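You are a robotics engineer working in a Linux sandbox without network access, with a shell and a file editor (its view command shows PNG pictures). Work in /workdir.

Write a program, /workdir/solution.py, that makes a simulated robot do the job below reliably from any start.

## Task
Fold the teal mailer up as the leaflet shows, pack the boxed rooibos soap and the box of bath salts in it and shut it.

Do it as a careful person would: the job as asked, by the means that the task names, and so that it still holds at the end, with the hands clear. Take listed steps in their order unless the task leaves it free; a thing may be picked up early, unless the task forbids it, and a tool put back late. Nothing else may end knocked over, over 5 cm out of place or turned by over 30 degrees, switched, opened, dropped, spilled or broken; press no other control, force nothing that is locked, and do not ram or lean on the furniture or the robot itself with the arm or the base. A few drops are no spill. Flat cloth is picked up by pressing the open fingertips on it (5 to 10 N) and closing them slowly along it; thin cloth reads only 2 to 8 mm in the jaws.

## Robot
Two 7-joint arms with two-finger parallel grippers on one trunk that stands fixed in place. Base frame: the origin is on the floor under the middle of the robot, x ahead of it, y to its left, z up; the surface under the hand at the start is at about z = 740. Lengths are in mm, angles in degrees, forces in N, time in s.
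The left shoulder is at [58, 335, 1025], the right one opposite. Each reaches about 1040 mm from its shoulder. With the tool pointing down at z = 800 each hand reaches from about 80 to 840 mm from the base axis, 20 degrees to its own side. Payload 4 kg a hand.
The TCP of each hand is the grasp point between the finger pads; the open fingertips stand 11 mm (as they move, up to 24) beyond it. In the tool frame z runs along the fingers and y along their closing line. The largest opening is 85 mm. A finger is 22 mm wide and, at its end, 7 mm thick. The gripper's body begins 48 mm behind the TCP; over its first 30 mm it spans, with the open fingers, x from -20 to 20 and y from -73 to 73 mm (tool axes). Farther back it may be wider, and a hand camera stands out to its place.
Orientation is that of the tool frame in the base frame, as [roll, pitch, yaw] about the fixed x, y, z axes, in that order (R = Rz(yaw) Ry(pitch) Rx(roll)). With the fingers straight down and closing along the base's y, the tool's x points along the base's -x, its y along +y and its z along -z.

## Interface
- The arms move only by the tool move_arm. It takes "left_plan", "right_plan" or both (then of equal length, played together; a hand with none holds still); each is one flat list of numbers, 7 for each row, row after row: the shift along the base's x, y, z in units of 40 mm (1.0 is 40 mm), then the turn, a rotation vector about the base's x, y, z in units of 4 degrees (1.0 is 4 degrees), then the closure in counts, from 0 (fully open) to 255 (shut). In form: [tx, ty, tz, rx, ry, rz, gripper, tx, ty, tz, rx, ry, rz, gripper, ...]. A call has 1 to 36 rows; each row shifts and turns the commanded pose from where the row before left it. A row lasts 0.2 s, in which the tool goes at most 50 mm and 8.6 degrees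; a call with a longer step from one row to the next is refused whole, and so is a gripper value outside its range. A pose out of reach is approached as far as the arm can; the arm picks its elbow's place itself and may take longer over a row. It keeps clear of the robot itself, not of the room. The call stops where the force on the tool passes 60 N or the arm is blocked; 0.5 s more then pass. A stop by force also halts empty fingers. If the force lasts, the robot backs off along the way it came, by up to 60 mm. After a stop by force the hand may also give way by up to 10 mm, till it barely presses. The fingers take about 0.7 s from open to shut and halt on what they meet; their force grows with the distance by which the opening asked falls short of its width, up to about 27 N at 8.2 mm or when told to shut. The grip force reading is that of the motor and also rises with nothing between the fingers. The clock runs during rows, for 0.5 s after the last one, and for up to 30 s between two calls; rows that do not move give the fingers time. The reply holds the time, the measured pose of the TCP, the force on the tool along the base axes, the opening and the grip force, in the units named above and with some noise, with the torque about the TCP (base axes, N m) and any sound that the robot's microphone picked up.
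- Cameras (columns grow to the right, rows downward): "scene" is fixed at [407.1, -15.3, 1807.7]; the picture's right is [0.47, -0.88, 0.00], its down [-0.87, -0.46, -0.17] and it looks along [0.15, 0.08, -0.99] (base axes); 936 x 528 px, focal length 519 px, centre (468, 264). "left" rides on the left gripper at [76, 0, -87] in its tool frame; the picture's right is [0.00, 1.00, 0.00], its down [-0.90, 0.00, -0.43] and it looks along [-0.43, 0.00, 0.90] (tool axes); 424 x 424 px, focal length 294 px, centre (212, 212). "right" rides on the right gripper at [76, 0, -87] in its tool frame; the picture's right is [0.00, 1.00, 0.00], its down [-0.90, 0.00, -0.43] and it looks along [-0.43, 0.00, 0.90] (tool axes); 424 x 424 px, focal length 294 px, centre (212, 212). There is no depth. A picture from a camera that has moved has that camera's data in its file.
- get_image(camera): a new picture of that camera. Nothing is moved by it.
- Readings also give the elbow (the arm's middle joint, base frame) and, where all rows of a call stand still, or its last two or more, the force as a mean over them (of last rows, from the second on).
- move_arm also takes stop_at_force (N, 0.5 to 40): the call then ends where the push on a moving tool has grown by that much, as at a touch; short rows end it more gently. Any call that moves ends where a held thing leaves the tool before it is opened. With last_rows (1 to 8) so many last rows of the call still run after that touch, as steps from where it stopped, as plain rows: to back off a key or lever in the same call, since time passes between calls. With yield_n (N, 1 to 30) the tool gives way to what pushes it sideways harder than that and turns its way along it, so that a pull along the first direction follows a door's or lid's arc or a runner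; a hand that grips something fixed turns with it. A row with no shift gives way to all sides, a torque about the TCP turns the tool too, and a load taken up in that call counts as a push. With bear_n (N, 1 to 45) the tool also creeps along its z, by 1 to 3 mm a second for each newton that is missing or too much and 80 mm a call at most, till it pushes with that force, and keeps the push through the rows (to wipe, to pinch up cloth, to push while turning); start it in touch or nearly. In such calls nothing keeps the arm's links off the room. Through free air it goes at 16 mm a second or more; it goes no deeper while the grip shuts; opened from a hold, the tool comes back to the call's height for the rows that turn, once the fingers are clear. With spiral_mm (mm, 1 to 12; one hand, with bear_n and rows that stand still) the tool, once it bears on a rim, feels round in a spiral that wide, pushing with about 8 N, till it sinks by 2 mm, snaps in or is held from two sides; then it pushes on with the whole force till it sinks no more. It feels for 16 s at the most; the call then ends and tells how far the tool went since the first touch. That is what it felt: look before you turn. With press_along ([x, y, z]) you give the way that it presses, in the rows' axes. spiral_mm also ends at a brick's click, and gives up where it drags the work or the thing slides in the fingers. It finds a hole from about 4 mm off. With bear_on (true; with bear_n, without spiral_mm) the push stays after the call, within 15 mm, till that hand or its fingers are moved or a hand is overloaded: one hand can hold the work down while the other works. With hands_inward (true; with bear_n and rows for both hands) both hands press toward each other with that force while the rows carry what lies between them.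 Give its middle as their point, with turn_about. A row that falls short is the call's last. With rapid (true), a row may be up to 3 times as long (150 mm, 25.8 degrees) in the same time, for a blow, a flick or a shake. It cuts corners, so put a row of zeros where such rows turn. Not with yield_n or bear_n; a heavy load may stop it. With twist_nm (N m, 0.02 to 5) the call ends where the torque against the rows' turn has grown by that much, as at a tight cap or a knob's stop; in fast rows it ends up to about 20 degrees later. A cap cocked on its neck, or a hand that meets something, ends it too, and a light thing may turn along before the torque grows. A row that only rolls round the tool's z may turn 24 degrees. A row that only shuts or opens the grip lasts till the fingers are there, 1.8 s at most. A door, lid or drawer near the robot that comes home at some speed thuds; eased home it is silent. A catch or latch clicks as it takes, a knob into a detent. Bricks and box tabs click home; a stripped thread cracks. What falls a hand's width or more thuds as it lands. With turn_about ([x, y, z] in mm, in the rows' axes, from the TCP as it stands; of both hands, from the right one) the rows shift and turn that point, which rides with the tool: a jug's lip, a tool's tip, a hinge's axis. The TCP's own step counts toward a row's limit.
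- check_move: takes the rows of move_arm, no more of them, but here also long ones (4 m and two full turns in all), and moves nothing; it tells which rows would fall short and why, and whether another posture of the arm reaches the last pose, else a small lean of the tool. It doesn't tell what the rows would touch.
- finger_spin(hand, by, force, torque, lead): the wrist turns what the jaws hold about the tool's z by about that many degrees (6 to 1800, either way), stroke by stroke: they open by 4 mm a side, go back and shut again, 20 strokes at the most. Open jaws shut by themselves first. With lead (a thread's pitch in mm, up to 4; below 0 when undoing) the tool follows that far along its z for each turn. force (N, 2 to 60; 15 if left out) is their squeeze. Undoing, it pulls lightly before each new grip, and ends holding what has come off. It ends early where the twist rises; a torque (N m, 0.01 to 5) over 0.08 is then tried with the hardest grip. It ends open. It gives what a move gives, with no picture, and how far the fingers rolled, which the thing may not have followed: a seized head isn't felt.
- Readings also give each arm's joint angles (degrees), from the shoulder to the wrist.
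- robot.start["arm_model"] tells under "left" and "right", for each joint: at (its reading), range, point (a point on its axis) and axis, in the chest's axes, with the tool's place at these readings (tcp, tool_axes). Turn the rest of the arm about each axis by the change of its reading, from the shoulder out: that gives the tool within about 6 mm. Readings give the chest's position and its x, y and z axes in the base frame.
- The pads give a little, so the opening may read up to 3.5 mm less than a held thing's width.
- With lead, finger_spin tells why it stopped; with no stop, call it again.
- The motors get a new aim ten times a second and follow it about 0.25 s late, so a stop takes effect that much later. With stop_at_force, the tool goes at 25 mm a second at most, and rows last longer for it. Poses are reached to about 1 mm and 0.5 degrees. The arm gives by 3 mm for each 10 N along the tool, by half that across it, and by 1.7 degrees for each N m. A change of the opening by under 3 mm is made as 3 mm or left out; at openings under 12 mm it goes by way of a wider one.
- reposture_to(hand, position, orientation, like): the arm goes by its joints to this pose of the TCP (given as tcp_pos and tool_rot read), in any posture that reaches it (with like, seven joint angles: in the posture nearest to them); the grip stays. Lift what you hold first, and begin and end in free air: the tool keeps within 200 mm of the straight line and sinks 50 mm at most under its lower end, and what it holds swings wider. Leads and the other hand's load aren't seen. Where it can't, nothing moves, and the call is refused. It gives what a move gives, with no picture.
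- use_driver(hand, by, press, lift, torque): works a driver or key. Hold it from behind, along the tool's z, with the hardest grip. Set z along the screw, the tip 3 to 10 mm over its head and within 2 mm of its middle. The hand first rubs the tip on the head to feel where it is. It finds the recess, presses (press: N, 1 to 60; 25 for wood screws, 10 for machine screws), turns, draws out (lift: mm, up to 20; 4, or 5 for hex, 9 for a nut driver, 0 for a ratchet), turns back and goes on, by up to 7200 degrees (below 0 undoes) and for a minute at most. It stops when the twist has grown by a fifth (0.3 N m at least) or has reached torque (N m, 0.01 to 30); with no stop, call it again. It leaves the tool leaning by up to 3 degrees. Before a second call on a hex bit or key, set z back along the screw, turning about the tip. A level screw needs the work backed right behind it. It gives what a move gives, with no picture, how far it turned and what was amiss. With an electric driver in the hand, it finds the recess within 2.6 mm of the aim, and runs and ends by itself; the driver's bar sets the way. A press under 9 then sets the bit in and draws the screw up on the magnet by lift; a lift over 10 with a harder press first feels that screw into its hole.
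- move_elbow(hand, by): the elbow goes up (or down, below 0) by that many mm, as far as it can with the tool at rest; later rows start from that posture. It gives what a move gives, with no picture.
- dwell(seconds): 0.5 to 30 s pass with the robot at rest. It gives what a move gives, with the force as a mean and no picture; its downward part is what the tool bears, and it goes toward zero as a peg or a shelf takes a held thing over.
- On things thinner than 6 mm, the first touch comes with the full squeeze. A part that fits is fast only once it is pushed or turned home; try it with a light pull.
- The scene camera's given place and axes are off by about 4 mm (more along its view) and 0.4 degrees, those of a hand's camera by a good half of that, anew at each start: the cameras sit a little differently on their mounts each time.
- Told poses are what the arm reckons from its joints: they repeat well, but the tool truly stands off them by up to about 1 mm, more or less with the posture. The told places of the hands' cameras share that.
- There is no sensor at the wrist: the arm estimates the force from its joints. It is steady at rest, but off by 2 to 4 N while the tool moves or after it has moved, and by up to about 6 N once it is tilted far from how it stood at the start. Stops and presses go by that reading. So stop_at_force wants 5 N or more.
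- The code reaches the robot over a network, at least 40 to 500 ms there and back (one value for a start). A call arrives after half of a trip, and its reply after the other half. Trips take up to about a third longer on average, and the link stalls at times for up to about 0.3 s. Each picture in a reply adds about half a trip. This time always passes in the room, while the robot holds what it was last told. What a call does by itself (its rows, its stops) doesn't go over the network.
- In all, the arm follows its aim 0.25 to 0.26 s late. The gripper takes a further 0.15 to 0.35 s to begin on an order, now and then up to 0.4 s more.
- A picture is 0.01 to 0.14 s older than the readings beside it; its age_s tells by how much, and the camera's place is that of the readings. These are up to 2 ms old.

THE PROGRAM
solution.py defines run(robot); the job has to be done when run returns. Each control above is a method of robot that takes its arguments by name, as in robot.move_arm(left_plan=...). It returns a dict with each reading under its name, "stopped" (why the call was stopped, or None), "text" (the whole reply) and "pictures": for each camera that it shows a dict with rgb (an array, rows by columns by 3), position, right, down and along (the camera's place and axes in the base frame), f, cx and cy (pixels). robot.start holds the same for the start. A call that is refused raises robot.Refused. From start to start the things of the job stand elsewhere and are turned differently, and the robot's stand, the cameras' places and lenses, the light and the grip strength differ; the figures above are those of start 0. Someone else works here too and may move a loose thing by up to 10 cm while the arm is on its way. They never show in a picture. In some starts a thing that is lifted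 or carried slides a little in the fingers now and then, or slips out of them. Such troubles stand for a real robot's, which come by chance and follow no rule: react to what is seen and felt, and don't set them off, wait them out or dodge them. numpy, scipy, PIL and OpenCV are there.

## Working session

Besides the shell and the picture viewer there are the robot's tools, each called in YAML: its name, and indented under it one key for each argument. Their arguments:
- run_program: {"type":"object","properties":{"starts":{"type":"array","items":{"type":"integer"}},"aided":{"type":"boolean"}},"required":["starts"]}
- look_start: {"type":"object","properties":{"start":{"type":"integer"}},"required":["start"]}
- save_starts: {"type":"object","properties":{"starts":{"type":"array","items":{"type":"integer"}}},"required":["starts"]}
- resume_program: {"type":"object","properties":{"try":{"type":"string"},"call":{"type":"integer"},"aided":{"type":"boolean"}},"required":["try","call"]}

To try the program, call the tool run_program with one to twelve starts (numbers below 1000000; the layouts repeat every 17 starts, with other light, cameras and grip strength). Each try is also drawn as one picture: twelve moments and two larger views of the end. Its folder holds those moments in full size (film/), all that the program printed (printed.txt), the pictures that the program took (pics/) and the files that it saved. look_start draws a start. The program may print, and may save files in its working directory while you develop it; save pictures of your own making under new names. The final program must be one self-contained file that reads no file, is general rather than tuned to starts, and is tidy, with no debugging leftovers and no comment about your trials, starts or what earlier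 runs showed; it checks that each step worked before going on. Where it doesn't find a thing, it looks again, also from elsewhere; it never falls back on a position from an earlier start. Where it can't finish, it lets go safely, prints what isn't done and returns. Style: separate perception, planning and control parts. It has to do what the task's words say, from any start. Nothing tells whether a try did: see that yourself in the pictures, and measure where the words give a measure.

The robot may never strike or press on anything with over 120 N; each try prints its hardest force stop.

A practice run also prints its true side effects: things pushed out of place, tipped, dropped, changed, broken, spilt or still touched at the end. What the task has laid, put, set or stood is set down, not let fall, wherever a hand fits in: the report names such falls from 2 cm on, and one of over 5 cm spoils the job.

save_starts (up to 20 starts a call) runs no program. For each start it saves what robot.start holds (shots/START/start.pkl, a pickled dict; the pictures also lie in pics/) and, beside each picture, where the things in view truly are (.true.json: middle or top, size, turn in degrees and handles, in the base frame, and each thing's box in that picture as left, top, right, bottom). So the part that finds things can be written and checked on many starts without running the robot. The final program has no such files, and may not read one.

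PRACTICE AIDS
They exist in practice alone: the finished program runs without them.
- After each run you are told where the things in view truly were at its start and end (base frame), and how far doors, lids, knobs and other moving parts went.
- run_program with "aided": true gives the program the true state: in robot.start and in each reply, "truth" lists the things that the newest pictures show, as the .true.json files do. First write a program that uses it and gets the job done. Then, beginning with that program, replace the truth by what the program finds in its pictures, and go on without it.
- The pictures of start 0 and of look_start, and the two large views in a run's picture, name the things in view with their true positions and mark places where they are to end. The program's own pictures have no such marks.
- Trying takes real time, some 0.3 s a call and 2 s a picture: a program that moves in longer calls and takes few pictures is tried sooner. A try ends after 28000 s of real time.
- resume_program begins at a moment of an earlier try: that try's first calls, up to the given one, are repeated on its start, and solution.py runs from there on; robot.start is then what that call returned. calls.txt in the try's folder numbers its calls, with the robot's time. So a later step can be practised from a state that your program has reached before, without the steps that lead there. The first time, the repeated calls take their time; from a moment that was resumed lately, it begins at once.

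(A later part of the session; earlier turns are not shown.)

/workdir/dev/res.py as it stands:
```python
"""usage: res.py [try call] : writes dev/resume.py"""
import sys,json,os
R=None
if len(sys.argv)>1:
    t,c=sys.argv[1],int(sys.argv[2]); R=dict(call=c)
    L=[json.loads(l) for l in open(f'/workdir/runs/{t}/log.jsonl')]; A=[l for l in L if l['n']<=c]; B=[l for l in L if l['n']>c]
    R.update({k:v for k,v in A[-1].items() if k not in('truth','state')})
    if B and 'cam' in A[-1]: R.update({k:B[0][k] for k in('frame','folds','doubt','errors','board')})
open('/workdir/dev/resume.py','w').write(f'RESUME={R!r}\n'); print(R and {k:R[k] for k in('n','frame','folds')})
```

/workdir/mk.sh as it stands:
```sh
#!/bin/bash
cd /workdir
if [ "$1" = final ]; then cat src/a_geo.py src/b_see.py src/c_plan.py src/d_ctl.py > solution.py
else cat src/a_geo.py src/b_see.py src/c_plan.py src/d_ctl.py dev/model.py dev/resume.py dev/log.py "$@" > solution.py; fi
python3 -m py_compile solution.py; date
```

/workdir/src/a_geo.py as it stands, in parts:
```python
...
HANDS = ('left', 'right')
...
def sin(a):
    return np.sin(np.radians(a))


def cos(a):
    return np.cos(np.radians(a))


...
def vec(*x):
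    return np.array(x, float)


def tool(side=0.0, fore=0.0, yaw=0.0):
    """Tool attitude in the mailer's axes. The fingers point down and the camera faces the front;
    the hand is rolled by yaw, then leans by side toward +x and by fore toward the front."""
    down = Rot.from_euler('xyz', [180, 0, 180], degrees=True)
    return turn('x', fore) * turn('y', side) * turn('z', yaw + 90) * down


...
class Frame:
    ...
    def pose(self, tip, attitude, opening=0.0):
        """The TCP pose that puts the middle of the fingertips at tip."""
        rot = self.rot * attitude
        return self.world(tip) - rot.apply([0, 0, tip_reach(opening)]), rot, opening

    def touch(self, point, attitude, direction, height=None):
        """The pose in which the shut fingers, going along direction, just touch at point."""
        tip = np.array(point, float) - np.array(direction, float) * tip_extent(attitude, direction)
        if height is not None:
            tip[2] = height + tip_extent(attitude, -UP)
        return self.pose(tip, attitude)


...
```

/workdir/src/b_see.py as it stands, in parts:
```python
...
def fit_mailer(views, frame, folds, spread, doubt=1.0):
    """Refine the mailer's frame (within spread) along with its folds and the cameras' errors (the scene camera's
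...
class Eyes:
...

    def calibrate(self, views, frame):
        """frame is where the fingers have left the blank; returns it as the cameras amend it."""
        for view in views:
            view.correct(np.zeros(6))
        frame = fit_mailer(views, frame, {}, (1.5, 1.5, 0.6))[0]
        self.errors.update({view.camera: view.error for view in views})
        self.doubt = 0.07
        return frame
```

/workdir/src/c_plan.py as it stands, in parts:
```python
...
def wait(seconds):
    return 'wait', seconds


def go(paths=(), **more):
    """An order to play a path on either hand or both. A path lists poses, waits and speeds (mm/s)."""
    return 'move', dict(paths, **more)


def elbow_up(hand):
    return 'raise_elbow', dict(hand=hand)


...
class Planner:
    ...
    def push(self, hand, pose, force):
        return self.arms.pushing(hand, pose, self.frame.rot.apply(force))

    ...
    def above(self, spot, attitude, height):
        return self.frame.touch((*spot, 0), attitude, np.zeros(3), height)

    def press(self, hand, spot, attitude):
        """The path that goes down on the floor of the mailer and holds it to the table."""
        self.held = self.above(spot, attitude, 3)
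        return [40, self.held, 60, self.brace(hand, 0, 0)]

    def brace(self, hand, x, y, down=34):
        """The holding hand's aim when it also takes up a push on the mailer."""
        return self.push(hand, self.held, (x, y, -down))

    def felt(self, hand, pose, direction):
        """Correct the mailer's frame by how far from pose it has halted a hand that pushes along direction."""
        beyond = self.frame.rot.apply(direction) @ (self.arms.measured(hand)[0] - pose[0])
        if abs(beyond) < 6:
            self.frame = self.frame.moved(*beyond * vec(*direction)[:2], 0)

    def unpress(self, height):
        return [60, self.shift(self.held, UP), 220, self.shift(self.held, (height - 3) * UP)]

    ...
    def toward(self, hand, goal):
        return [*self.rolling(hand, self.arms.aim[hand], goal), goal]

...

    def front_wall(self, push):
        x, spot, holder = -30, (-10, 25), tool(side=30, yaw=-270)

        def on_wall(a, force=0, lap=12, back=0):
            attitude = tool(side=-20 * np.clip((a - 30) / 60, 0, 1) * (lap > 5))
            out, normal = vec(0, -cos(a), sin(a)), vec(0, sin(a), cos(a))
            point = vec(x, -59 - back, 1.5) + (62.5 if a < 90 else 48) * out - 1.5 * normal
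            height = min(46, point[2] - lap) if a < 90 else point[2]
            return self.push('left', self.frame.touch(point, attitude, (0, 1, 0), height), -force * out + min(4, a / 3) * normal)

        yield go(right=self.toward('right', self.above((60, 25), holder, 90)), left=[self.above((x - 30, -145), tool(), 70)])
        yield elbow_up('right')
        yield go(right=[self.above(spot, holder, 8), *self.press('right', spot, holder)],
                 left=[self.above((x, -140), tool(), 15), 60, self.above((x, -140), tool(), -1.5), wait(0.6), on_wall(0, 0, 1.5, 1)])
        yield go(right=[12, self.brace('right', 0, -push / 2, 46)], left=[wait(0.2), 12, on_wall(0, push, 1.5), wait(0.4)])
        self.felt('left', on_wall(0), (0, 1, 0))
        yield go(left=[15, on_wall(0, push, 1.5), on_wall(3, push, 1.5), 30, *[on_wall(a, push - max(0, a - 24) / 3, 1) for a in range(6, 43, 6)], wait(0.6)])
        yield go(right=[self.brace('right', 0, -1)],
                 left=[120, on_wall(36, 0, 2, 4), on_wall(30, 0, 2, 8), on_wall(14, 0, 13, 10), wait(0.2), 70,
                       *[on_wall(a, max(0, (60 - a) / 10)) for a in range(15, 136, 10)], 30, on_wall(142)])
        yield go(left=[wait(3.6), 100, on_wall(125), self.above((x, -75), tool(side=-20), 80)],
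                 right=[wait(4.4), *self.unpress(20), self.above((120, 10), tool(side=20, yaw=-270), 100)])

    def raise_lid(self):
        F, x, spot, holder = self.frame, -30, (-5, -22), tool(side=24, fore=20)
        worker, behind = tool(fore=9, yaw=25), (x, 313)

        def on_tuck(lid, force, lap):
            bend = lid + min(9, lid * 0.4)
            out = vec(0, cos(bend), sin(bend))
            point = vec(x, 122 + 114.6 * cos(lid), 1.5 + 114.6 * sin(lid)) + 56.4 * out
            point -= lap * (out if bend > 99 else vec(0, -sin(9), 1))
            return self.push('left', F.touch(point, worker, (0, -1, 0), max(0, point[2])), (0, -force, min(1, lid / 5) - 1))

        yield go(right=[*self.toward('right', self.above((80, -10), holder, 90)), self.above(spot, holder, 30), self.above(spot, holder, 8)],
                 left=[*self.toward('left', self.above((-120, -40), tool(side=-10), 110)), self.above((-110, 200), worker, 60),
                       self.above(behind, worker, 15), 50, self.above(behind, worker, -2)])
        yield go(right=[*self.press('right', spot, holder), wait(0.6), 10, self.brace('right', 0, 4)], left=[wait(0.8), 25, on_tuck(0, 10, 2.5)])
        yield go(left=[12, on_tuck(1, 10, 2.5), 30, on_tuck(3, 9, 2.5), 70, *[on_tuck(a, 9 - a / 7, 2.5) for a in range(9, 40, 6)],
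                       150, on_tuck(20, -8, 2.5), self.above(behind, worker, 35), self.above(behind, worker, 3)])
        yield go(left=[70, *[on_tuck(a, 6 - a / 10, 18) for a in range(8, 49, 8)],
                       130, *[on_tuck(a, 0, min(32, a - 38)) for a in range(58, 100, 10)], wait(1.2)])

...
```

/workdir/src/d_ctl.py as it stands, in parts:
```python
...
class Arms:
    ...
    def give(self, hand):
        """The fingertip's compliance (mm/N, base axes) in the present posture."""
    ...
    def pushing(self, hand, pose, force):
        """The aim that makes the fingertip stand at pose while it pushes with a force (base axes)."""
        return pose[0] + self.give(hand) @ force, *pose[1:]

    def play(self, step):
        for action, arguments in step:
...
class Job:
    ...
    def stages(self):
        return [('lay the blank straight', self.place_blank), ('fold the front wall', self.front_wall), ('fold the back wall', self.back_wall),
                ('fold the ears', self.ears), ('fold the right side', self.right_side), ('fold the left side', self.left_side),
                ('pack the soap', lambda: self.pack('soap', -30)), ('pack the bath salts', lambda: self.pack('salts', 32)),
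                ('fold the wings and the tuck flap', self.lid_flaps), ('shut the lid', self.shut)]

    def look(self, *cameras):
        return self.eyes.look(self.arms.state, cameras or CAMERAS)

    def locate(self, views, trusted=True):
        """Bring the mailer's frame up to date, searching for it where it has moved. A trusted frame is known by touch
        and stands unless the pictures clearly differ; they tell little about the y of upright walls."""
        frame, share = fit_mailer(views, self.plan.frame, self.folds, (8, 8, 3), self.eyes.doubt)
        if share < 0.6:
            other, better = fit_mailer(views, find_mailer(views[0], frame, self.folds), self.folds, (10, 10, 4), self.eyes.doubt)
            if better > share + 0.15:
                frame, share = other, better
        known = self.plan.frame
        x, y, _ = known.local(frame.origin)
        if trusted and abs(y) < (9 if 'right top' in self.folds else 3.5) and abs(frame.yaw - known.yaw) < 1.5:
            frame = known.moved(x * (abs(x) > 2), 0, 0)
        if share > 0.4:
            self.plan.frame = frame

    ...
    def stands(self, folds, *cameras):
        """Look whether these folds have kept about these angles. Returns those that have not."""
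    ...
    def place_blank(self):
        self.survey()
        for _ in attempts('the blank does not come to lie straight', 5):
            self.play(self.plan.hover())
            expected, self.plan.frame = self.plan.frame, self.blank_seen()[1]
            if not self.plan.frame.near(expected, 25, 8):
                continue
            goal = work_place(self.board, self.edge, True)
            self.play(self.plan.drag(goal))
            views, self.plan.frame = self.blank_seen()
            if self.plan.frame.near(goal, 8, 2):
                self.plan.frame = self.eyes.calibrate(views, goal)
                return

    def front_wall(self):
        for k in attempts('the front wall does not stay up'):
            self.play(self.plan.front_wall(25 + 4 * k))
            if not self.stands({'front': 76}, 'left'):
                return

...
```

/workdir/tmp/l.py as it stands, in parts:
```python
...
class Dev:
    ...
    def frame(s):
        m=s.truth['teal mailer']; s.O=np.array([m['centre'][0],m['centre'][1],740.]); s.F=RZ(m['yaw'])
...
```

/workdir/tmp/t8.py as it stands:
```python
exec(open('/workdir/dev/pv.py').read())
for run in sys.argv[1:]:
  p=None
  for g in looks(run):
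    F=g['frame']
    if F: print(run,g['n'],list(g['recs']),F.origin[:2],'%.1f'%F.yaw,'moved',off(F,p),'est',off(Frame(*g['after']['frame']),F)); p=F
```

run_program:
  starts: [0,4,5,2,6,7]
  aided: true

```text
start 0: the program ran to its end; ended at 40 s after 17 calls; force stops 0; side effects: none; picture: runs/058_start0/film.png
truly, at the start (base frame, mm): teal mailer middle [577.0, 259.0, 741.0], turned -113.0 degrees; boxed rooibos soap middle [573.0, -173.0, 757.0], turned -58.0 degrees; teal mailer inside top [581.0, 257.0, 743.0], turned -113.0 degrees; box of bath salts middle [652.0, -125.0, 757.0], turned -58.0 degrees; teal mailer front wall middle [494.0, 295.0, 741.0], turned to 0.0 degrees (shut 90.0, open 0.0); toiletries board middle [612.0, -149.0, 744.0], turned -58.0 degrees; teal mailer left front ear middle [544.0, 405.0, 741.0], turned to -0.0 degrees (shut 90.0, open 0.0); teal mailer right front ear middle [447.0, 183.0, 741.0], turned to -0.0 degrees (shut 90.0, open 0.0); teal mailer left outer wall middle [629.0, 378.0, 741.0], turned to -0.0 degrees (shut 90.0, open 0.0); teal mailer right outer wall middle [525.0, 139.0, 741.0], turned to -0.0 degrees (shut 90.0, open 0.0); teal mailer back wall middle [660.0, 222.0, 741.0], turned to -0.0 degrees (shut 90.0, open 0.0); teal mailer left wall top middle [643.0, 410.0, 741.0], turned to 0.0 degrees (shut 90.0, open 0.0); teal mailer right wall top middle [512.0, 107.0, 741.0], turned to 0.0 degrees (shut 90.0, open 0.0); teal mailer left back ear middle [707.0, 334.0, 741.0], turned to 0.0 degrees (shut 90.0, open 0.0); teal mailer right back ear middle [611.0, 112.0, 741.0], turned to 0.0 degrees (shut 90.0, open 0.0); teal mailer left inner wall middle [657.0, 441.0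, 741.0], turned to 0.0 degrees (shut 90.0, open 0.0)
truly, at the end (base frame, mm): teal mailer middle [504.0, 201.0, 741.0], turned -91.0 degrees; boxed rooibos soap middle [573.0, -173.0, 757.0], turned -58.0 degrees; teal mailer inside top [508.0, 201.0, 743.0], turned -91.0 degrees; box of bath salts middle [652.0, -125.0, 757.0], turned -58.0 degrees; teal mailer front wall middle [414.0, 203.0, 742.0], turned to 0.0 degrees (shut 90.0, open 0.0); teal mailer back wall middle [595.0, 199.0, 741.0], turned to -0.0 degrees (shut 90.0, open 0.0); teal mailer left front ear middle [418.0, 324.0, 742.0], turned to 0.1 degrees (shut 90.0, open 0.0); teal mailer right outer wall middle [501.0, 71.0, 742.0], turned to 0.0 degrees (shut 90.0, open 0.0); teal mailer left outer wall middle [507.0, 331.0, 742.0], turned to 0.0 degrees (shut 90.0, open 0.0); teal mailer left back ear middle [596.0, 320.0, 742.0], turned to 0.0 degrees (shut 90.0, open 0.0); teal mailer right front ear middle [412.0, 82.0, 742.0], turned to 0.0 degrees (shut 90.0, open 0.0); teal mailer lid middle [684.0, 197.0, 741.0], turned to 0.0 degrees (shut 90.0, open 0.0); teal mailer left wall top middle [508.0, 366.0, 742.0], turned to 0.0 degrees (shut 90.0, open 0.0); teal mailer right lid wing middle [682.0, 86.0, 742.0], turned to 0.0 degrees (shut 90.0, open 0.0); teal mailer left lid wing middle [687.0, 307.0, 742.0], turned to 0.0 degrees (shut 90.0, open 0.0); teal mailer left inner wall middle [509.0, 400.0, 742.0], turned to -0.0 degrees (shut 90.0, open 0.0)
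truly, parts that move: teal mailer front wall turns from 90 (shut) to 0 (open) degrees: 0 at the start, 0 to 0 on the way, 0 at the end; teal mailer left front ear turns from 90 (shut) to 0 (open) degrees: -0 at the start, -0 to 0.1 on the way, 0.1 at the end; teal mailer right front ear turns from 90 (shut) to 0 (open) degrees: -0 at the start, -0 to -0 on the way, 0 at the end; teal mailer left outer wall turns from 90 (shut) to 0 (open) degrees: -0 at the start, -0 to -0 on the way, 0 at the end; teal mailer right outer wall turns from 90 (shut) to 0 (open) degrees: -0 at the start, -0 to -0 on the way, 0 at the end; teal mailer back wall turns from 90 (shut) to 0 (open) degrees: -0 at the start, -0 to -0 on the way, -0 at the end; teal mailer left wall top turns from 90 (shut) to 0 (open) degrees: 0 at the start, 0 to 0 on the way, 0 at the end; teal mailer right wall top turns from 90 (shut) to 0 (open) degrees: 0 at the start, 0 to 0 on the way, 0 at the end
Stopped: stopped in row 11 (right hand): the arm was blocked; the commanded pose is now the measured one. Not done: fold the front wall, fold the back wall, fol

start 4: the program ran to its end; ended at 45 s after 17 calls; force stops 0; side effects: none; picture: runs/058_start4/film.png
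truly, at the start (base frame, mm): teal mailer middle [530.0, 194.0, 741.0], turned -100.0 degrees; boxed rooibos soap middle [513.0, -184.0, 757.0], turned 35.0 degrees; teal mailer inside top [533.0, 193.0, 743.0], turned -100.0 degrees; box of bath salts middle [461.0, -108.0, 757.0], turned 35.0 degrees; toiletries board middle [487.0, -146.0, 744.0], turned 35.0 degrees; teal mailer right inner wall middle [495.0, -2.0, 741.0], turned to 0.0 degrees (shut 90.0, open 0.0); teal mailer right wall top middle [501.0, 32.0, 741.0], turned to 0.0 degrees (shut 90.0, open 0.0); teal mailer front wall middle [441.0, 210.0, 741.0], turned to 0.0 degrees (shut 90.0, open 0.0); teal mailer left front ear middle [463.0, 329.0, 741.0], turned to -0.0 degrees (shut 90.0, open 0.0); teal mailer left outer wall middle [552.0, 322.0, 741.0], turned to -0.0 degrees (shut 90.0, open 0.0); teal mailer right outer wall middle [507.0, 66.0, 741.0], turned to -0.0 degrees (shut 90.0, open 0.0); teal mailer right back ear middle [596.0, 59.0, 741.0], turned to 0.0 degrees (shut 90.0, open 0.0); teal mailer back wall middle [619.0, 178.0, 741.0], turned to -0.0 degrees (shut 90.0, open 0.0); teal mailer left wall top middle [558.0, 356.0, 741.0], turned to 0.0 degrees (shut 90.0, open 0.0); teal mailer right front ear middle [420.0, 91.0, 741.0], turned to -0.0 degrees (shut 90.0, open 0.0); teal mailer left back ear middle [639.0, 298.0, 741.0], turned to 0.0 degrees (shut 90.0, open 0.0)
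truly, at the end (base frame, mm): teal mailer middle [465.0, 238.0, 741.0], turned -90.0 degrees; boxed rooibos soap middle [513.0, -184.0, 757.0], turned 35.0 degrees; teal mailer inside top [469.0, 238.0, 743.0], turned -90.0 degrees; box of bath salts middle [461.0, -108.0, 757.0], turned 35.0 degrees; teal mailer front wall middle [375.0, 237.0, 742.0], turned to 0.0 degrees (shut 90.0, open 0.0); teal mailer back wall middle [555.0, 238.0, 741.0], turned to -0.0 degrees (shut 90.0, open 0.0); teal mailer left front ear middle [375.0, 358.0, 742.0], turned to 0.1 degrees (shut 90.0, open 0.0); teal mailer left outer wall middle [464.0, 368.0, 742.0], turned to 0.0 degrees (shut 90.0, open 0.0); teal mailer left back ear middle [553.0, 360.0, 742.0], turned to 0.0 degrees (shut 90.0, open 0.0); teal mailer lid middle [644.0, 239.0, 741.0], turned to -0.0 degrees (shut 90.0, open 0.0); teal mailer left wall top middle [464.0, 403.0, 742.0], turned to 0.0 degrees (shut 90.0, open 0.0); teal mailer right lid wing middle [646.0, 129.0, 742.0], turned to 0.0 degrees (shut 90.0, open 0.0); teal mailer left lid wing middle [644.0, 349.0, 742.0], turned to 0.0 degrees (shut 90.0, open 0.0); teal mailer right inner wall middle [466.0, 39.0, 742.0], turned to 0.0 degrees (shut 90.0, open 0.0); teal mailer left inner wall middle [464.0, 437.0, 742.0], turned to 0.0 degrees (shut 90.0, open 0.0); teal mailer tuck flap middle [730.0, 240.0, 741.0], turned to -0.0 degrees (shut 90.0, open 0.0)
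truly, parts that move: teal mailer right inner wall turns from 90 (shut) to 0 (open) degrees: 0 at the start, 0 to 0 on the way, 0 at the end; teal mailer right wall top turns from 90 (shut) to 0 (open) degrees: 0 at the start, 0 to 0 on the way, 0 at the end; teal mailer front wall turns from 90 (shut) to 0 (open) degrees: 0 at the start, 0 to 0 on the way, 0 at the end; teal mailer left front ear turns from 90 (shut) to 0 (open) degrees: -0 at the start, -0 to 0.1 on the way, 0.1 at the end; teal mailer left outer wall turns from 90 (shut) to 0 (open) degrees: -0 at the start, -0 to -0 on the way, 0 at the end; teal mailer right outer wall turns from 90 (shut) to 0 (open) degrees: -0 at the start, -0 to -0 on the way, 0 at the end; teal mailer right back ear turns from 90 (shut) to 0 (open) degrees: 0 at the start, 0 to 0 on the way, 0 at the end; teal mailer back wall turns from 90 (shut) to 0 (open) degrees: -0 at the start, -0 to -0 on the way, -0 at the end
Stopped: stopped in row 11 (right hand): the arm was blocked; the commanded pose is now the measured one. Not done: fold the front wall, fold the back wall, fol

start 5: the program ran to its end; ended at 56 s after 18 calls; force stops 0; side effects: none; picture: runs/058_start5/film.png
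truly, at the start (base frame, mm): teal mailer middle [560.0, 291.0, 741.0], turned -70.0 degrees; boxed rooibos soap middle [510.0, -98.0, 757.0], turned -107.0 degrees; teal mailer inside top [563.0, 292.0, 743.0], turned -70.0 degrees; box of bath salts middle [598.0, -125.0, 757.0], turned -107.0 degrees; teal mailer left outer wall middle [516.0, 413.0, 741.0], turned to -0.0 degrees (shut 90.0, open 0.0); teal mailer left wall top middle [504.0, 446.0, 741.0], turned to 0.0 degrees (shut 90.0, open 0.0); teal mailer left back ear middle [603.0, 435.0, 741.0], turned to 0.0 degrees (shut 90.0, open 0.0); teal mailer left inner wall middle [492.0, 478.0, 741.0], turned to 0.0 degrees (shut 90.0, open 0.0); toiletries board middle [554.0, -111.0, 744.0], turned -107.0 degrees; teal mailer left front ear middle [435.0, 375.0, 741.0], turned to -0.0 degrees (shut 90.0, open 0.0); teal mailer back wall middle [645.0, 321.0, 741.0], turned to -0.0 degrees (shut 90.0, open 0.0); teal mailer left lid wing middle [692.0, 455.0, 741.0], turned to 0.0 degrees (shut 90.0, open 0.0); teal mailer front wall middle [475.0, 260.0, 741.0], turned to 0.0 degrees (shut 90.0, open 0.0); teal mailer lid middle [729.0, 351.0, 741.0], turned to -0.0 degrees (shut 90.0, open 0.0); teal mailer right inner wall middle [627.0, 103.0, 741.0], turned to 0.0 degrees (shut 90.0, open 0.0); teal mailer right back ear middle [684.0, 207.0, 741.0], turned to 0.0 degrees (shut 90.0, open 0.0)
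truly, at the end (base frame, mm): teal mailer middle [500.0, 255.0, 741.0], turned -90.0 degrees; boxed rooibos soap middle [510.0, -98.0, 757.0], turned -107.0 degrees; teal mailer inside top [504.0, 255.0, 743.0], turned -90.0 degrees; box of bath salts middle [598.0, -125.0, 757.0], turned -107.0 degrees; teal mailer front wall middle [410.0, 255.0, 742.0], turned to 0.9 degrees (shut 90.0, open 0.0); teal mailer back wall middle [591.0, 255.0, 741.0], turned to 0.0 degrees (shut 90.0, open 0.0); teal mailer left front ear middle [411.0, 376.0, 742.0], turned to 0.0 degrees (shut 90.0, open 0.0); teal mailer right outer wall middle [500.0, 125.0, 742.0], turned to 0.0 degrees (shut 90.0, open 0.0); teal mailer left outer wall middle [501.0, 385.0, 742.0], turned to 0.0 degrees (shut 90.0, open 0.0); teal mailer right back ear middle [590.0, 133.0, 742.0], turned to 0.0 degrees (shut 90.0, open 0.0); teal mailer left back ear middle [590.0, 376.0, 742.0], turned to 0.1 degrees (shut 90.0, open 0.0); teal mailer right front ear middle [411.0, 133.0, 742.0], turned to 0.1 degrees (shut 90.0, open 0.0); teal mailer lid middle [680.0, 254.0, 741.0], turned to -0.0 degrees (shut 90.0, open 0.0); teal mailer right wall top middle [500.0, 90.0, 742.0], turned to 0.0 degrees (shut 90.0, open 0.0); teal mailer left wall top middle [501.0, 419.0, 742.0], turned to 0.0 degrees (shut 90.0, open 0.0); teal mailer right lid wing middle [681.0, 144.0, 742.0], turned to 0.0 degrees (shut 90.0, open 0.0)
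truly, parts that move: teal mailer left outer wall turns from 90 (shut) to 0 (open) degrees: -0 at the start, -0 to 0.1 on the way, 0 at the end; teal mailer left wall top turns from 90 (shut) to 0 (open) degrees: 0 at the start, 0 to 0 on the way, 0 at the end; teal mailer left back ear turns from 90 (shut) to 0 (open) degrees: 0 at the start, 0 to 0.2 on the way, 0.1 at the end; teal mailer left inner wall turns from 90 (shut) to 0 (open) degrees: 0 at the start, 0 to 0 on the way, 0 at the end; teal mailer left front ear turns from 90 (shut) to 0 (open) degrees: -0 at the start, -0 to -0 on the way, 0 at the end; teal mailer back wall turns from 90 (shut) to 0 (open) degrees: -0 at the start, -0 to -0 on the way, 0 at the end; teal mailer left lid wing turns from 90 (shut) to 0 (open) degrees: 0 at the start, 0 to 0 on the way, 0 at the end; teal mailer front wall turns from 90 (shut) to 0 (open) degrees: 0 at the start, 0 to 0.9 on the way, 0.9 at the end
Stopped: stopped in row 11 (right hand): the arm was blocked; the commanded pose is now the measured one. Not done: fold the front wall, fold the back wall, fol

start 2: the program ran to its end; ended at 58 s after 18 calls; force stops 0; side effects: none; picture: runs/058_start2/film.png
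truly, at the start (base frame, mm): teal mailer middle [593.0, 250.0, 741.0], turned -78.0 degrees; boxed rooibos soap middle [536.0, -72.0, 757.0], turned -121.0 degrees; teal mailer inside top [597.0, 251.0, 743.0], turned -78.0 degrees; box of bath salts middle [615.0, -119.0, 757.0], turned -121.0 degrees; toiletries board middle [576.0, -95.0, 744.0], turned -121.0 degrees; teal mailer left front ear middle [482.0, 351.0, 741.0], turned to -0.0 degrees (shut 90.0, open 0.0); teal mailer left wall top middle [560.0, 411.0, 741.0], turned to 0.0 degrees (shut 90.0, open 0.0); teal mailer left outer wall middle [567.0, 377.0, 741.0], turned to -0.0 degrees (shut 90.0, open 0.0); teal mailer left inner wall middle [554.0, 445.0, 741.0], turned to 0.0 degrees (shut 90.0, open 0.0); teal mailer front wall middle [505.0, 232.0, 741.0], turned to 0.0 degrees (shut 90.0, open 0.0); teal mailer left back ear middle [657.0, 386.0, 741.0], turned to 0.0 degrees (shut 90.0, open 0.0); teal mailer right inner wall middle [633.0, 55.0, 741.0], turned to 0.0 degrees (shut 90.0, open 0.0); teal mailer right wall top middle [627.0, 88.0, 741.0], turned to 0.0 degrees (shut 90.0, open 0.0); teal mailer right front ear middle [530.0, 113.0, 741.0], turned to -0.0 degrees (shut 90.0, open 0.0); teal mailer back wall middle [682.0, 268.0, 741.0], turned to -0.0 degrees (shut 90.0, open 0.0); teal mailer right outer wall middle [620.0, 123.0, 741.0], turned to -0.0 degrees (shut 90.0, open 0.0)
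truly, at the end (base frame, mm): teal mailer middle [501.0, 266.0, 741.0], turned -90.0 degrees; boxed rooibos soap middle [536.0, -72.0, 757.0], turned -121.0 degrees; teal mailer inside top [505.0, 266.0, 743.0], turned -90.0 degrees; box of bath salts middle [615.0, -119.0, 757.0], turned -121.0 degrees; teal mailer front wall middle [410.0, 266.0, 742.0], turned to 0.1 degrees (shut 90.0, open 0.0); teal mailer back wall middle [591.0, 266.0, 741.0], turned to 0.0 degrees (shut 90.0, open 0.0); teal mailer left front ear middle [412.0, 387.0, 742.0], turned to 0.1 degrees (shut 90.0, open 0.0); teal mailer right outer wall middle [501.0, 136.0, 742.0], turned to 0.0 degrees (shut 90.0, open 0.0); teal mailer right back ear middle [590.0, 144.0, 742.0], turned to 0.0 degrees (shut 90.0, open 0.0); teal mailer left outer wall middle [501.0, 396.0, 742.0], turned to 0.0 degrees (shut 90.0, open 0.0); teal mailer left back ear middle [590.0, 387.0, 742.0], turned to 0.0 degrees (shut 90.0, open 0.0); teal mailer right front ear middle [411.0, 145.0, 742.0], turned to 0.1 degrees (shut 90.0, open 0.0); teal mailer lid middle [680.0, 265.0, 741.0], turned to 0.0 degrees (shut 90.0, open 0.0); teal mailer left wall top middle [501.0, 431.0, 742.0], turned to 0.0 degrees (shut 90.0, open 0.0); teal mailer right lid wing middle [681.0, 155.0, 742.0], turned to 0.0 degrees (shut 90.0, open 0.0); teal mailer left lid wing middle [681.0, 376.0, 742.0], turned to 0.0 degrees (shut 90.0, open 0.0)
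truly, parts that move: teal mailer left front ear turns from 90 (shut) to 0 (open) degrees: -0 at the start, -0 to 0.1 on the way, 0.1 at the end; teal mailer left wall top turns from 90 (shut) to 0 (open) degrees: 0 at the start, 0 to 0 on the way, 0 at the end; teal mailer left outer wall turns from 90 (shut) to 0 (open) degrees: -0 at the start, -0 to -0 on the way, 0 at the end; teal mailer left inner wall turns from 90 (shut) to 0 (open) degrees: 0 at the start, 0 to 0 on the way, 0 at the end; teal mailer front wall turns from 90 (shut) to 0 (open) degrees: 0 at the start, 0 to 0.1 on the way, 0.1 at the end; teal mailer left back ear turns from 90 (shut) to 0 (open) degrees: 0 at the start, 0 to 0 on the way, 0 at the end; teal mailer right inner wall turns from 90 (shut) to 0 (open) degrees: 0 at the start, 0 to 0 on the way, 0 at the end; teal mailer right wall top turns from 90 (shut) to 0 (open) degrees: 0 at the start, 0 to 0 on the way, 0 at the end
Stopped: stopped in row 11 (right hand): the arm was blocked; the commanded pose is now the measured one. Not done: fold the front wall, fold the back wall, fol

start 6: the program ran to its end; ended at 44 s after 17 calls; force stops 0; side effects: none; picture: runs/058_start6/film.png
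truly, at the start (base frame, mm): teal mailer middle [470.0, 162.0, 741.0], turned -113.0 degrees; boxed rooibos soap middle [379.0, -235.0, 757.0], turned -96.0 degrees; teal mailer inside top [474.0, 160.0, 743.0], turned -113.0 degrees; box of bath salts middle [470.0, -246.0, 757.0], turned -96.0 degrees; toiletries board middle [425.0, -241.0, 744.0], turned -96.0 degrees; teal mailer front wall middle [388.0, 198.0, 741.0], turned to 0.0 degrees (shut 90.0, open 0.0); teal mailer right outer wall middle [419.0, 42.0, 741.0], turned to -0.0 degrees (shut 90.0, open 0.0); teal mailer right front ear middle [340.0, 86.0, 741.0], turned to -0.0 degrees (shut 90.0, open 0.0); teal mailer back wall middle [554.0, 126.0, 741.0], turned to -0.0 degrees (shut 90.0, open 0.0); teal mailer right inner wall middle [391.0, -21.0, 741.0], turned to 0.0 degrees (shut 90.0, open 0.0); teal mailer right lid wing middle [592.0, -11.0, 741.0], turned to 0.0 degrees (shut 90.0, open 0.0); teal mailer right wall top middle [405.0, 10.0, 741.0], turned to 0.0 degrees (shut 90.0, open 0.0); teal mailer right back ear middle [504.0, 15.0, 741.0], turned to 0.0 degrees (shut 90.0, open 0.0); teal mailer left outer wall middle [522.0, 281.0, 741.0], turned to -0.0 degrees (shut 90.0, open 0.0); teal mailer left front ear middle [437.0, 308.0, 741.0], turned to -0.0 degrees (shut 90.0, open 0.0); teal mailer left back ear middle [600.0, 237.0, 741.0], turned to 0.0 degrees (shut 90.0, open 0.0)
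truly, at the end (base frame, mm): teal mailer middle [466.0, 190.0, 741.0], turned -90.0 degrees; boxed rooibos soap middle [379.0, -235.0, 757.0], turned -96.0 degrees; teal mailer inside top [470.0, 190.0, 743.0], turned -90.0 degrees; box of bath salts middle [470.0, -246.0, 757.0], turned -96.0 degrees; teal mailer front wall middle [375.0, 190.0, 742.0], turned to 0.0 degrees (shut 90.0, open 0.0); teal mailer back wall middle [556.0, 190.0, 741.0], turned to -0.0 degrees (shut 90.0, open 0.0); teal mailer left front ear middle [377.0, 311.0, 742.0], turned to 0.0 degrees (shut 90.0, open 0.0); teal mailer right outer wall middle [466.0, 60.0, 742.0], turned to 0.1 degrees (shut 90.0, open 0.0); teal mailer left outer wall middle [466.0, 320.0, 742.0], turned to 0.0 degrees (shut 90.0, open 0.0); teal mailer left back ear middle [555.0, 311.0, 742.0], turned to 0.0 degrees (shut 90.0, open 0.0); teal mailer lid middle [645.0, 190.0, 741.0], turned to 0.0 degrees (shut 90.0, open 0.0); teal mailer right wall top middle [466.0, 25.0, 742.0], turned to 0.0 degrees (shut 90.0, open 0.0); teal mailer left wall top middle [466.0, 355.0, 742.0], turned to 0.0 degrees (shut 90.0, open 0.0); teal mailer right lid wing middle [646.0, 80.0, 742.0], turned to 0.0 degrees (shut 90.0, open 0.0); teal mailer left lid wing middle [646.0, 300.0, 742.0], turned to 0.0 degrees (shut 90.0, open 0.0); teal mailer right inner wall middle [466.0, -9.0, 742.0], turned to 0.0 degrees (shut 90.0, open 0.0)
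truly, parts that move: teal mailer front wall turns from 90 (shut) to 0 (open) degrees: 0 at the start, 0 to 0 on the way, 0 at the end; teal mailer right outer wall turns from 90 (shut) to 0 (open) degrees: -0 at the start, -0 to 0.2 on the way, 0.1 at the end; teal mailer right front ear turns from 90 (shut) to 0 (open) degrees: -0 at the start, -0 to -0 on the way, 0 at the end; teal mailer back wall turns from 90 (shut) to 0 (open) degrees: -0 at the start, -0 to -0 on the way, -0 at the end; teal mailer right inner wall turns from 90 (shut) to 0 (open) degrees: 0 at the start, 0 to 0 on the way, 0 at the end; teal mailer right lid wing turns from 90 (shut) to 0 (open) degrees: 0 at the start, 0 to 0 on the way, 0 at the end; teal mailer right wall top turns from 90 (shut) to 0 (open) degrees: 0 at the start, 0 to 0 on the way, 0 at the end; teal mailer right back ear turns from 90 (shut) to 0 (open) degrees: 0 at the start, 0 to 0.1 on the way, 0.1 at the end
Stopped: stopped in row 11 (right hand): the arm was blocked; the commanded pose is now the measured one. Not done: fold the front wall, fold the back wall, fol

start 7: the program ran to its end; ended at 41 s after 17 calls; force stops 0; side effects: none; picture: runs/058_start7/film.png
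truly, at the start (base frame, mm): teal mailer middle [527.0, 126.0, 741.0], turned -60.0 degrees; boxed rooibos soap middle [575.0, -298.0, 757.0], turned 67.0 degrees; teal mailer inside top [531.0, 128.0, 743.0], turned -60.0 degrees; box of bath salts middle [490.0, -262.0, 757.0], turned 67.0 degrees; teal mailer left outer wall middle [462.0, 238.0, 741.0], turned to -0.0 degrees (shut 90.0, open 0.0); teal mailer left back ear middle [543.0, 276.0, 741.0], turned to 0.0 degrees (shut 90.0, open 0.0); teal mailer left wall top middle [444.0, 268.0, 741.0], turned to 0.0 degrees (shut 90.0, open 0.0); toiletries board middle [532.0, -280.0, 744.0], turned 67.0 degrees; teal mailer back wall middle [606.0, 172.0, 741.0], turned to -0.0 degrees (shut 90.0, open 0.0); teal mailer left front ear middle [389.0, 186.0, 741.0], turned to -0.0 degrees (shut 90.0, open 0.0); teal mailer left inner wall middle [427.0, 298.0, 741.0], turned to 0.0 degrees (shut 90.0, open 0.0); teal mailer front wall middle [449.0, 81.0, 741.0], turned to 0.0 degrees (shut 90.0, open 0.0); teal mailer left lid wing middle [627.0, 312.0, 741.0], turned to 0.0 degrees (shut 90.0, open 0.0); teal mailer lid middle [682.0, 216.0, 741.0], turned to -0.0 degrees (shut 90.0, open 0.0); teal mailer right outer wall middle [593.0, 14.0, 741.0], turned to -0.0 degrees (shut 90.0, open 0.0); teal mailer right back ear middle [665.0, 66.0, 741.0], turned to 0.0 degrees (shut 90.0, open 0.0)
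truly, at the end (base frame, mm): teal mailer middle [468.0, 191.0, 741.0], turned -89.0 degrees; boxed rooibos soap middle [575.0, -298.0, 757.0], turned 67.0 degrees; teal mailer inside top [472.0, 191.0, 743.0], turned -89.0 degrees; box of bath salts middle [490.0, -262.0, 757.0], turned 67.0 degrees; teal mailer front wall middle [378.0, 189.0, 742.0], turned to 0.1 degrees (shut 90.0, open 0.0); teal mailer back wall middle [558.0, 192.0, 742.0], turned to -0.0 degrees (shut 90.0, open 0.0); teal mailer left front ear middle [377.0, 311.0, 742.0], turned to 0.0 degrees (shut 90.0, open 0.0); teal mailer right outer wall middle [470.0, 61.0, 742.0], turned to 0.0 degrees (shut 90.0, open 0.0); teal mailer right back ear middle [559.0, 71.0, 742.0], turned to 0.0 degrees (shut 90.0, open 0.0); teal mailer left outer wall middle [466.0, 321.0, 742.0], turned to 0.0 degrees (shut 90.0, open 0.0); teal mailer left back ear middle [555.0, 313.0, 742.0], turned to 0.0 degrees (shut 90.0, open 0.0); teal mailer right front ear middle [381.0, 68.0, 742.0], turned to 0.0 degrees (shut 90.0, open 0.0); teal mailer lid middle [647.0, 194.0, 741.0], turned to -0.0 degrees (shut 90.0, open 0.0); teal mailer right wall top middle [470.0, 26.0, 742.0], turned to -0.0 degrees (shut 90.0, open 0.0); teal mailer left wall top middle [465.0, 356.0, 742.0], turned to 0.0 degrees (shut 90.0, open 0.0); teal mailer right lid wing middle [650.0, 83.0, 742.0], turned to 0.0 degrees (shut 90.0, open 0.0)
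truly, parts that move: teal mailer left outer wall turns from 90 (shut) to 0 (open) degrees: -0 at the start, -0 to -0 on the way, 0 at the end; teal mailer left back ear turns from 90 (shut) to 0 (open) degrees: 0 at the start, 0 to 0 on the way, 0 at the end; teal mailer left wall top turns from 90 (shut) to 0 (open) degrees: 0 at the start, 0 to 0 on the way, 0 at the end; teal mailer back wall turns from 90 (shut) to 0 (open) degrees: -0 at the start, -0 to -0 on the way, -0 at the end; teal mailer left front ear turns from 90 (shut) to 0 (open) degrees: -0 at the start, -0 to -0 on the way, 0 at the end; teal mailer left inner wall turns from 90 (shut) to 0 (open) degrees: 0 at the start, 0 to 0 on the way, 0 at the end; teal mailer front wall turns from 90 (shut) to 0 (open) degrees: 0 at the start, 0 to 0.1 on the way, 0.1 at the end; teal mailer left lid wing turns from 90 (shut) to 0 (open) degrees: 0 at the start, 0 to 0 on the way, 0 at the end
Stopped: stopped in row 10 (right hand): the arm was blocked; the commanded pose is now the measured one. Not done: fold the front wall, fold the back wall, fol
```

```bash
cd /workdir && for k in 0 4 5 2 6 7; do echo $k; awk '/^step drag/{p=1} p' runs/058_start$k/dev.txt | grep -E "fit_mailer|^   #1[345]" | cut -c1-130 | sed -E 's/ t=[0-9.]+//; s/ w [0-9.]+//' | head -8; done; python3 tmp/t8.py 058_start{0,4,5,2,6,7} | awk 'NR%2==0'
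```

```text
0
   fit_mailer ['s', 'l', 'r'] was [-1.1  0.1] -1.7 now [ 1.9 -1.4] -0.0 share 0.99 moved [ 3.1 -1.4] 1.7 0.2s
   fit_mailer ['s', 'l', 'r'] was [-0.3 -3.8] 1.3 now [ 0.4 -3. ] 0.2 share 0.99 moved [0.8 0.8] -1.2 0.2s
   #13 l [ -29.5 -134.5   -0.6] e [ 0.5 -1.   0.9] F [-0.1 -1.8  0.4] [ -7  40 -34 129  53  26 111]
   #13 r [-9.7 24.6  7.6] e [-4.1  4.9 24.8] F [ 2.9 -3.8 29. ] [ 43  58   8  75 -54  37 -89]
   #14 l [ -29.3 -128.7   -0.2] e [ -2.4 -11.2  -1.3] F [ 1.1 -1.6 -0.3] [ -9  41 -36 126  50  30 115]
   #14 r [-10.1  25.2   8.3] e [-5.2 20.  38.8] F [-0.5 -1.1  2.9] [ 42  57   6  78 -55  33 -86]
   #15 l [ -29.  -129.3    0.3] e [ 0.3 -0.6 -0.3] F [ 0.7 -1.6  0.3] [ -9  41 -36 126  50  30 115]
   #15 r [-10.5  25.4   9. ] e [-0.3  0.2 -0.1] F [-2.7 -1.6  2.3] [ 42  57   6  78 -56  33 -86]
4
   fit_mailer ['s', 'l', 'r'] was [-4.  -4.4] -0.2 now [-1.5 -1.4] 0.2 share 0.98 moved [2.4 3. ] 0.4 0.2s
   fit_mailer ['s', 'l', 'r'] was [-1.   0.6] -0.2 now [-1.2 -0.1] 0.1 share 0.98 moved [-0.2 -0.7] 0.3 0.2s
   #13 l [ -29.5 -135.9   -0. ] e [ 0.6 -2.3  1.5] F [ 0.8 -3.6  4.6] [  0  33 -17 138  43  14 124]
   #13 r [-10.1  24.7   7.6] e [-4.8  4.9 25.2] F [ 1.7  1.  25.3] [ 48  58   8  75 -53  35 -93]
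   #14 l [ -29.8 -131.5    0.2] e [ -4.3 -15.1  -0.5] F [-0.3 -1.2  0.6] [ -3  35 -21 135  40  19 126]
   #14 r [-10.8  25.2   8.3] e [-6.5 20.2 39.4] F [-0.3  2.4  1.6] [ 47  57   6  78 -55  31 -90]
   #15 l [ -28.8 -131.7    0.4] e [ 1.  -0.2 -0.6] F [ 0.1 -1.1  0. ] [ -3  34 -22 135  40  19 126]
   #15 r [-11.   25.6   9.1] e [ 0.   0.4 -0.1] F [-2.3  3.8  0.5] [ 47  57   5  78 -55  31 -89]
5
   fit_mailer ['s', 'l', 'r'] was [0.7 7.9] -0.0 now [-0.5  1.5] 0.0 share 0.98 moved [-1.2 -6.4] 0.0 0.3s
   fit_mailer ['s', 'l', 'r'] was [ 1.1 -0.1] -0.0 now [0.5 0.5] 0.0 share 0.98 moved [-0.6  0.6] 0.0 0.3s
   #13 r [60.  25.2 96. ] e [-0.   0.2  0.5] F [-0.1 -1.1 -1.8] [ 45  50  14  73 -48  48 -97]
   #14 l [ -30.1 -134.9   -0.8] e [-0.1 -1.4  0.7] F [-1.6 -0.8 -0.8] [-16  38 -33 131  54  25 117]
   #14 r [-11.1  23.6   7.7] e [-6.1  3.9 26.9] F [ 2.3 -3.5 26.7] [ 48  62  11  65 -52  41 -98]
   #15 l [ -29.4 -131.9   -0.3] e [ -2.5 -14.9  -1.4] F [-2.1  0.5  1.4] [-18  40 -36 129  51  29 121]
   #15 r [-11.3  24.7   8.5] e [-7.5 19.7 42.2] F [-1.   0.1  0.8] [ 47  61   9  69 -53  36 -94]
2
   fit_mailer ['s', 'l', 'r'] was [ 3.  -4.1] -0.0 now [2.  0.4] 0.3 share 1.00 moved [-1.   4.5] 0.4 0.2s
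   fit_mailer ['s', 'l', 'r'] was [ 0.5 -0.1] -0.0 now [1.  0.1] 0.2 share 1.00 moved [0.5 0.2] 0.3 0.2s
   #13 r [60.  24.1 95. ] e [-0.  -0.8 -0.5] F [ 1.   0.3 -1.5] [ 47  51  17  71 -51  50 -96]
   #14 l [ -29.9 -133.2   -1.3] e [0.1 0.4 0.2] F [-1.1 -0.7 -0.2] [-17  39 -33 131  54  25 119]
   #14 r [-10.6  24.9   7.7] e [-5.8  5.1 27.2] F [ 4.5 -1.5 29.7] [ 49  64  14  62 -54  43 -97]
   #15 l [ -29.  -130.4   -0.5] e [ -2.1 -13.5  -1.6] F [-1.3  1.1 -1.1] [-19  40 -36 128  51  29 122]
   #15 r [-10.9  25.5   8.5] e [-7.2 20.1 42.7] F [ 2.  -0.5  3.6] [ 49  62  12  66 -56  38 -94]
6
   fit_mailer ['s', 'l', 'r'] was [-8.   2.9] 0.0 now [-0.1  2. ] -0.0 share 0.98 moved [ 7.9 -0.9] -0.1 0.3s
   fit_mailer ['s', 'l', 'r'] was [-0.  -0.1] 0.0 now [0.  0.7] -0.0 share 0.98 moved [0.1 0.8] -0.1 0.2s
   #13 l [ -29.6 -134.4   -0.4] e [ 0.5 -0.9  1.1] F [ 0.5 -1.   6.1] [ 12  34 -13 135  31  15 127]
   #13 r [-9.8 26.   7.8] e [-3.8  6.2 23.6] F [ 4.4  2.9 29. ] [ 41  55   3  82 -53  32 -86]
   #14 l [ -29.2 -132.4    0.1] e [ -4.3 -15.8  -0.7] F [0.9 1.3 2.5] [  9  35 -17 132  30  20 129]
   #14 r [-9.9 26.6  8.6] e [-4.5 21.1 36.8] F [1.4 5.  1.7] [ 40  54   0  85 -56  27 -83]
   #15 l [ -29.9 -132.9    0.3] e [-0.7 -0.5 -0.6] F [-0.1  1.3  1.4] [  9  34 -17 132  30  19 129]
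   #15 r [-10.1  26.9   8.9] e [-0.1  0.3 -0.5] F [1.3 4.2 0.1] [ 41  54   1  85 -55  28 -83]
7
   fit_mailer ['s', 'l', 'r'] was [-7.8 -3. ] -1.0 now [-0.5 -1.1] -0.1 share 0.99 moved [7.3 2.1] 0.9 0.2s
   fit_mailer ['s', 'l', 'r'] was [ 0.2 -2.2] -1.0 now [ 0.1 -1.6] -0.1 share 0.98 moved [-0.1  0.5] 0.8 0.2s
   #13 l [ -29.9 -135.7   -0.5] e [ 0.1 -2.1  1. ] F [ 1.3 -2.3  5.8] [  4  35 -24 134  48  19 108]
   #13 r [-9.1 24.6  7.9] e [-3.   4.5 23.8] F [ 5.1 -2.5 32.5] [ 49  56  16  83 -66  40 -79]
   #14 l [ -29.7 -130.3   -0. ] e [ -3.6 -11.9  -0.7] F [ 1.3 -0.   1.8] [  1  37 -28 132  45  23 111]
   #14 r [-9.7 25.4  8.8] e [-4.2 18.8 37.1] F [3.  0.9 5.4] [ 48  55  14  85 -69  36 -75]
   #15 l [ -28.9 -130.5    0.4] e [ 0.8 -0.2 -0.4] F [ 0.4 -0.1  2.2] [  1  37 -28 132  45  23 111]
   #15 r [-9.6 25.7  9. ] e [ 0.2  0.3 -0.7] F [1.6 0.8 2.9] [ 48  55  14  85 -69  36 -75]
058_start0 10 ['scene', 'left', 'right'] [503.8 200.9] -91.3 moved [ 82.1 -44.3] 22.1 est [ 0.4 -3. ] 0.2
058_start4 10 ['scene', 'left', 'right'] [464.4 238. ] -89.8 moved [-31.8 -71.9] 10.3 est [-1.2 -0.1] 0.1
058_start5 11 ['scene', 'left', 'right'] [500.1 254.7] -90.0 moved [ 13.8 -68.2] -19.7 est [0.5 0.5] 0.0
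058_start2 11 ['scene', 'left', 'right'] [500.1 265. ] -90.0 moved [-33.5 -88.5] -11.5 est [1.  0.1] 0.2
058_start6 10 ['scene', 'left', 'right'] [465.1 190. ] -90.0 moved [-23.9 -16.2] 23.4 est [0.  0.7] -0.0
058_start7 10 ['scene', 'left', 'right'] [467.1 190.3] -89.0 moved [-85.7 -19.5] -29.3 est [ 0.1 -1.6] -0.1
```

```bash
cd /workdir && python3 - <<'EOF'
def sub(f,a,b):
    s=open(f).read(); assert s.count(a)==1,(f,a,s.count(a)); open(f,'w').write(s.replace(a,b))
B='src/b_see.py'; P='src/c_plan.py'; C='src/d_ctl.py'
s=open(P).read(); i=s.index('    def front_wall'); j=s.index('    def raise_lid')
s=s[:i]+'''    def front_wall(self, push):
        x, spot, holder = 30, (14, 25), tool(side=-25, yaw=270)

        def on_wall(a, force=0, lap=12, back=0):
            attitude = tool(side=20 * np.clip((a - 30) / 60, 0, 1) * (lap > 5))
            out, normal = vec(0, -cos(a), sin(a)), vec(0, sin(a), cos(a))
            point = vec(x, -59 - back, 1.5) + (62.5 if a < 90 else 48) * out - 1.5 * normal
            height = min(46, point[2] - lap) if a < 90 else point[2]
            return self.push('right', self.frame.touch(point, attitude, (0, 1, 0), height), -force * out + min(4, a / 3) * normal)

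        yield go(left=self.toward('left', self.above((-60, 25), holder, 90)), right=[self.above((x + 30, -145), tool(), 70)])
        yield elbow_up('left')
        yield go(left=[self.above(spot, holder, 8), *self.press('left', spot, holder)],
                 right=[self.above((x, -140), tool(), 15), 60, self.above((x, -140), tool(), -1.5), wait(0.6), on_wall(0, 0, 1.5, 1)])
        yield go(left=[12, self.brace('left', 0, -push / 2, 42)], right=[wait(0.2), 15, on_wall(0, push, 1.5), wait(0.4)])
        self.felt('right', on_wall(0), (0, 1, 0))
        yield go(right=[15, on_wall(0, push, 1.5), on_wall(3, push, 1.5),
                        30, *[on_wall(a, push - max(0, a - 24) / 3, 1) for a in range(6, 43, 6)], wait(0.6)])
        yield go(left=[40, self.brace('left', 0, -1)],
                 right=[120, on_wall(38, 0, 2, 3), on_wall(30, 0, 2, 8), on_wall(14, 0, 13, 10), wait(0.2), 70,
                        *[on_wall(a, max(0, (60 - a) / 10)) for a in range(15, 136, 10)], 30, on_wall(142)])
        yield go(right=[wait(3.6), 100, on_wall(125), self.above((x, -75), tool(side=20), 80), 220, self.above((130, -100), tool(side=10), 100)],
                 left=[wait(4.4), *self.unpress(20), self.above((-120, 10), tool(side=-20, yaw=270), 100)])

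'''+s[j:]
open(P,'w').write(s)
sub(P,'''        yield go(right=[*self.toward('right', self.above((80, -10), holder, 90)), self.above(spot, holder, 30), self.above(spot, holder, 8)],
                 left=[*self.toward('left', self.above((-120, -40), tool(side=-10), 110)), self.above((-110, 200), worker, 60),
                       self.above(behind, worker, 15), 50, self.above(behind, worker, -2)])
''','''        yield go(right=[self.above((80, -10), holder, 90)], left=self.toward('left', self.above((-130, 10), tool(side=-10, yaw=25), 110)))
        yield elbow_up('left')
        yield go(right=[self.above(spot, holder, 30), self.above(spot, holder, 8)],
                 left=[self.above((-110, 200), worker, 60), self.above(behind, worker, 15), 50, self.above(behind, worker, -2)])
''')
sub(C,'''        """The aim that makes the fingertip stand at pose while it pushes with a force (base axes)."""
        return pose[0] + self.give(hand) @ force, *pose[1:]''','''        """The aim that makes the fingertip stand at pose while it pushes with a force (base axes).
        An aim too far beyond the pose would make the arm stop as blocked."""
        beyond = self.give(hand) @ force
        return pose[0] + beyond * min(1, 35 / (np.linalg.norm(beyond) + 1e-9)), *pose[1:]''')
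sub(B,'''    def calibrate(self, views, frame):
        """frame is where the fingers have left the blank; returns it as the cameras amend it."""''','''    def calibrate(self, views, frame, folds, spread):
        """frame is where the fingers take the blank to be; returns it as the cameras amend it."""''')
sub(B,"fit_mailer(views, frame, {}, (1.5, 1.5, 0.6))[0]","fit_mailer(views, frame, folds, spread)[0]")
sub(C,"self.eyes.calibrate(views, goal)","self.eyes.calibrate(views, goal, {}, (1.5, 2, 0.8))")
sub(C,'''            if not self.stands({'front': 76}, 'left'):
                return''','''            if not self.stands({'front': 76}, *HANDS):
                self.plan.frame = self.eyes.calibrate(self.look(), self.plan.frame, self.folds, (1.5, 0.7, 0.3))
                return''')
sub(C,"(9 if 'right top' in self.folds else 3.5)","(9 if 'right top' in self.folds else 5)")
sub(C,"self.stands({'front': 76}, *HANDS)","self.stands({'front': 76}, 'right')")
EOF
cat > dev/x2.py <<'EOF'
TAIL=1
def custom(job, stages):
    return stages[1:3]
EOF
python3 dev/fake.py 2 10 2>&1 | tail -30; python3 dev/res.py 058_start4 10; ./mk.sh dev/x2.py
```

```text
  !! raise_side right short 0 margin J6=8 [ 52  75 -37  10  44 109 -56]
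  !! roll_side left short 0 margin J4=12 [ -7  49 -34 132 -42 -49  35]
  !! clear_hands left short 0 margin J4=8 [-61  29 -41  99 -15  53  37]
The mailer is folded, packed and shut.
2 time 363
  !! roll_side right short 0 margin J4=8 [  -9   81  -69  128  160   55 -136]
  !! roll_side left short 0 margin J4=12 [ -6  49 -35 131 -43 -49  35]
  !! clear_hands left short 0 margin J4=8 [-59  28 -40  99 -17  52  38]
The mailer is folded, packed and shut.
10 time 363
{'n': 10, 'frame': [464.26902512259886, 239.2015233721495, -89.69711380135647], 'folds': {}}
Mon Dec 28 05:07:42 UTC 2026
```

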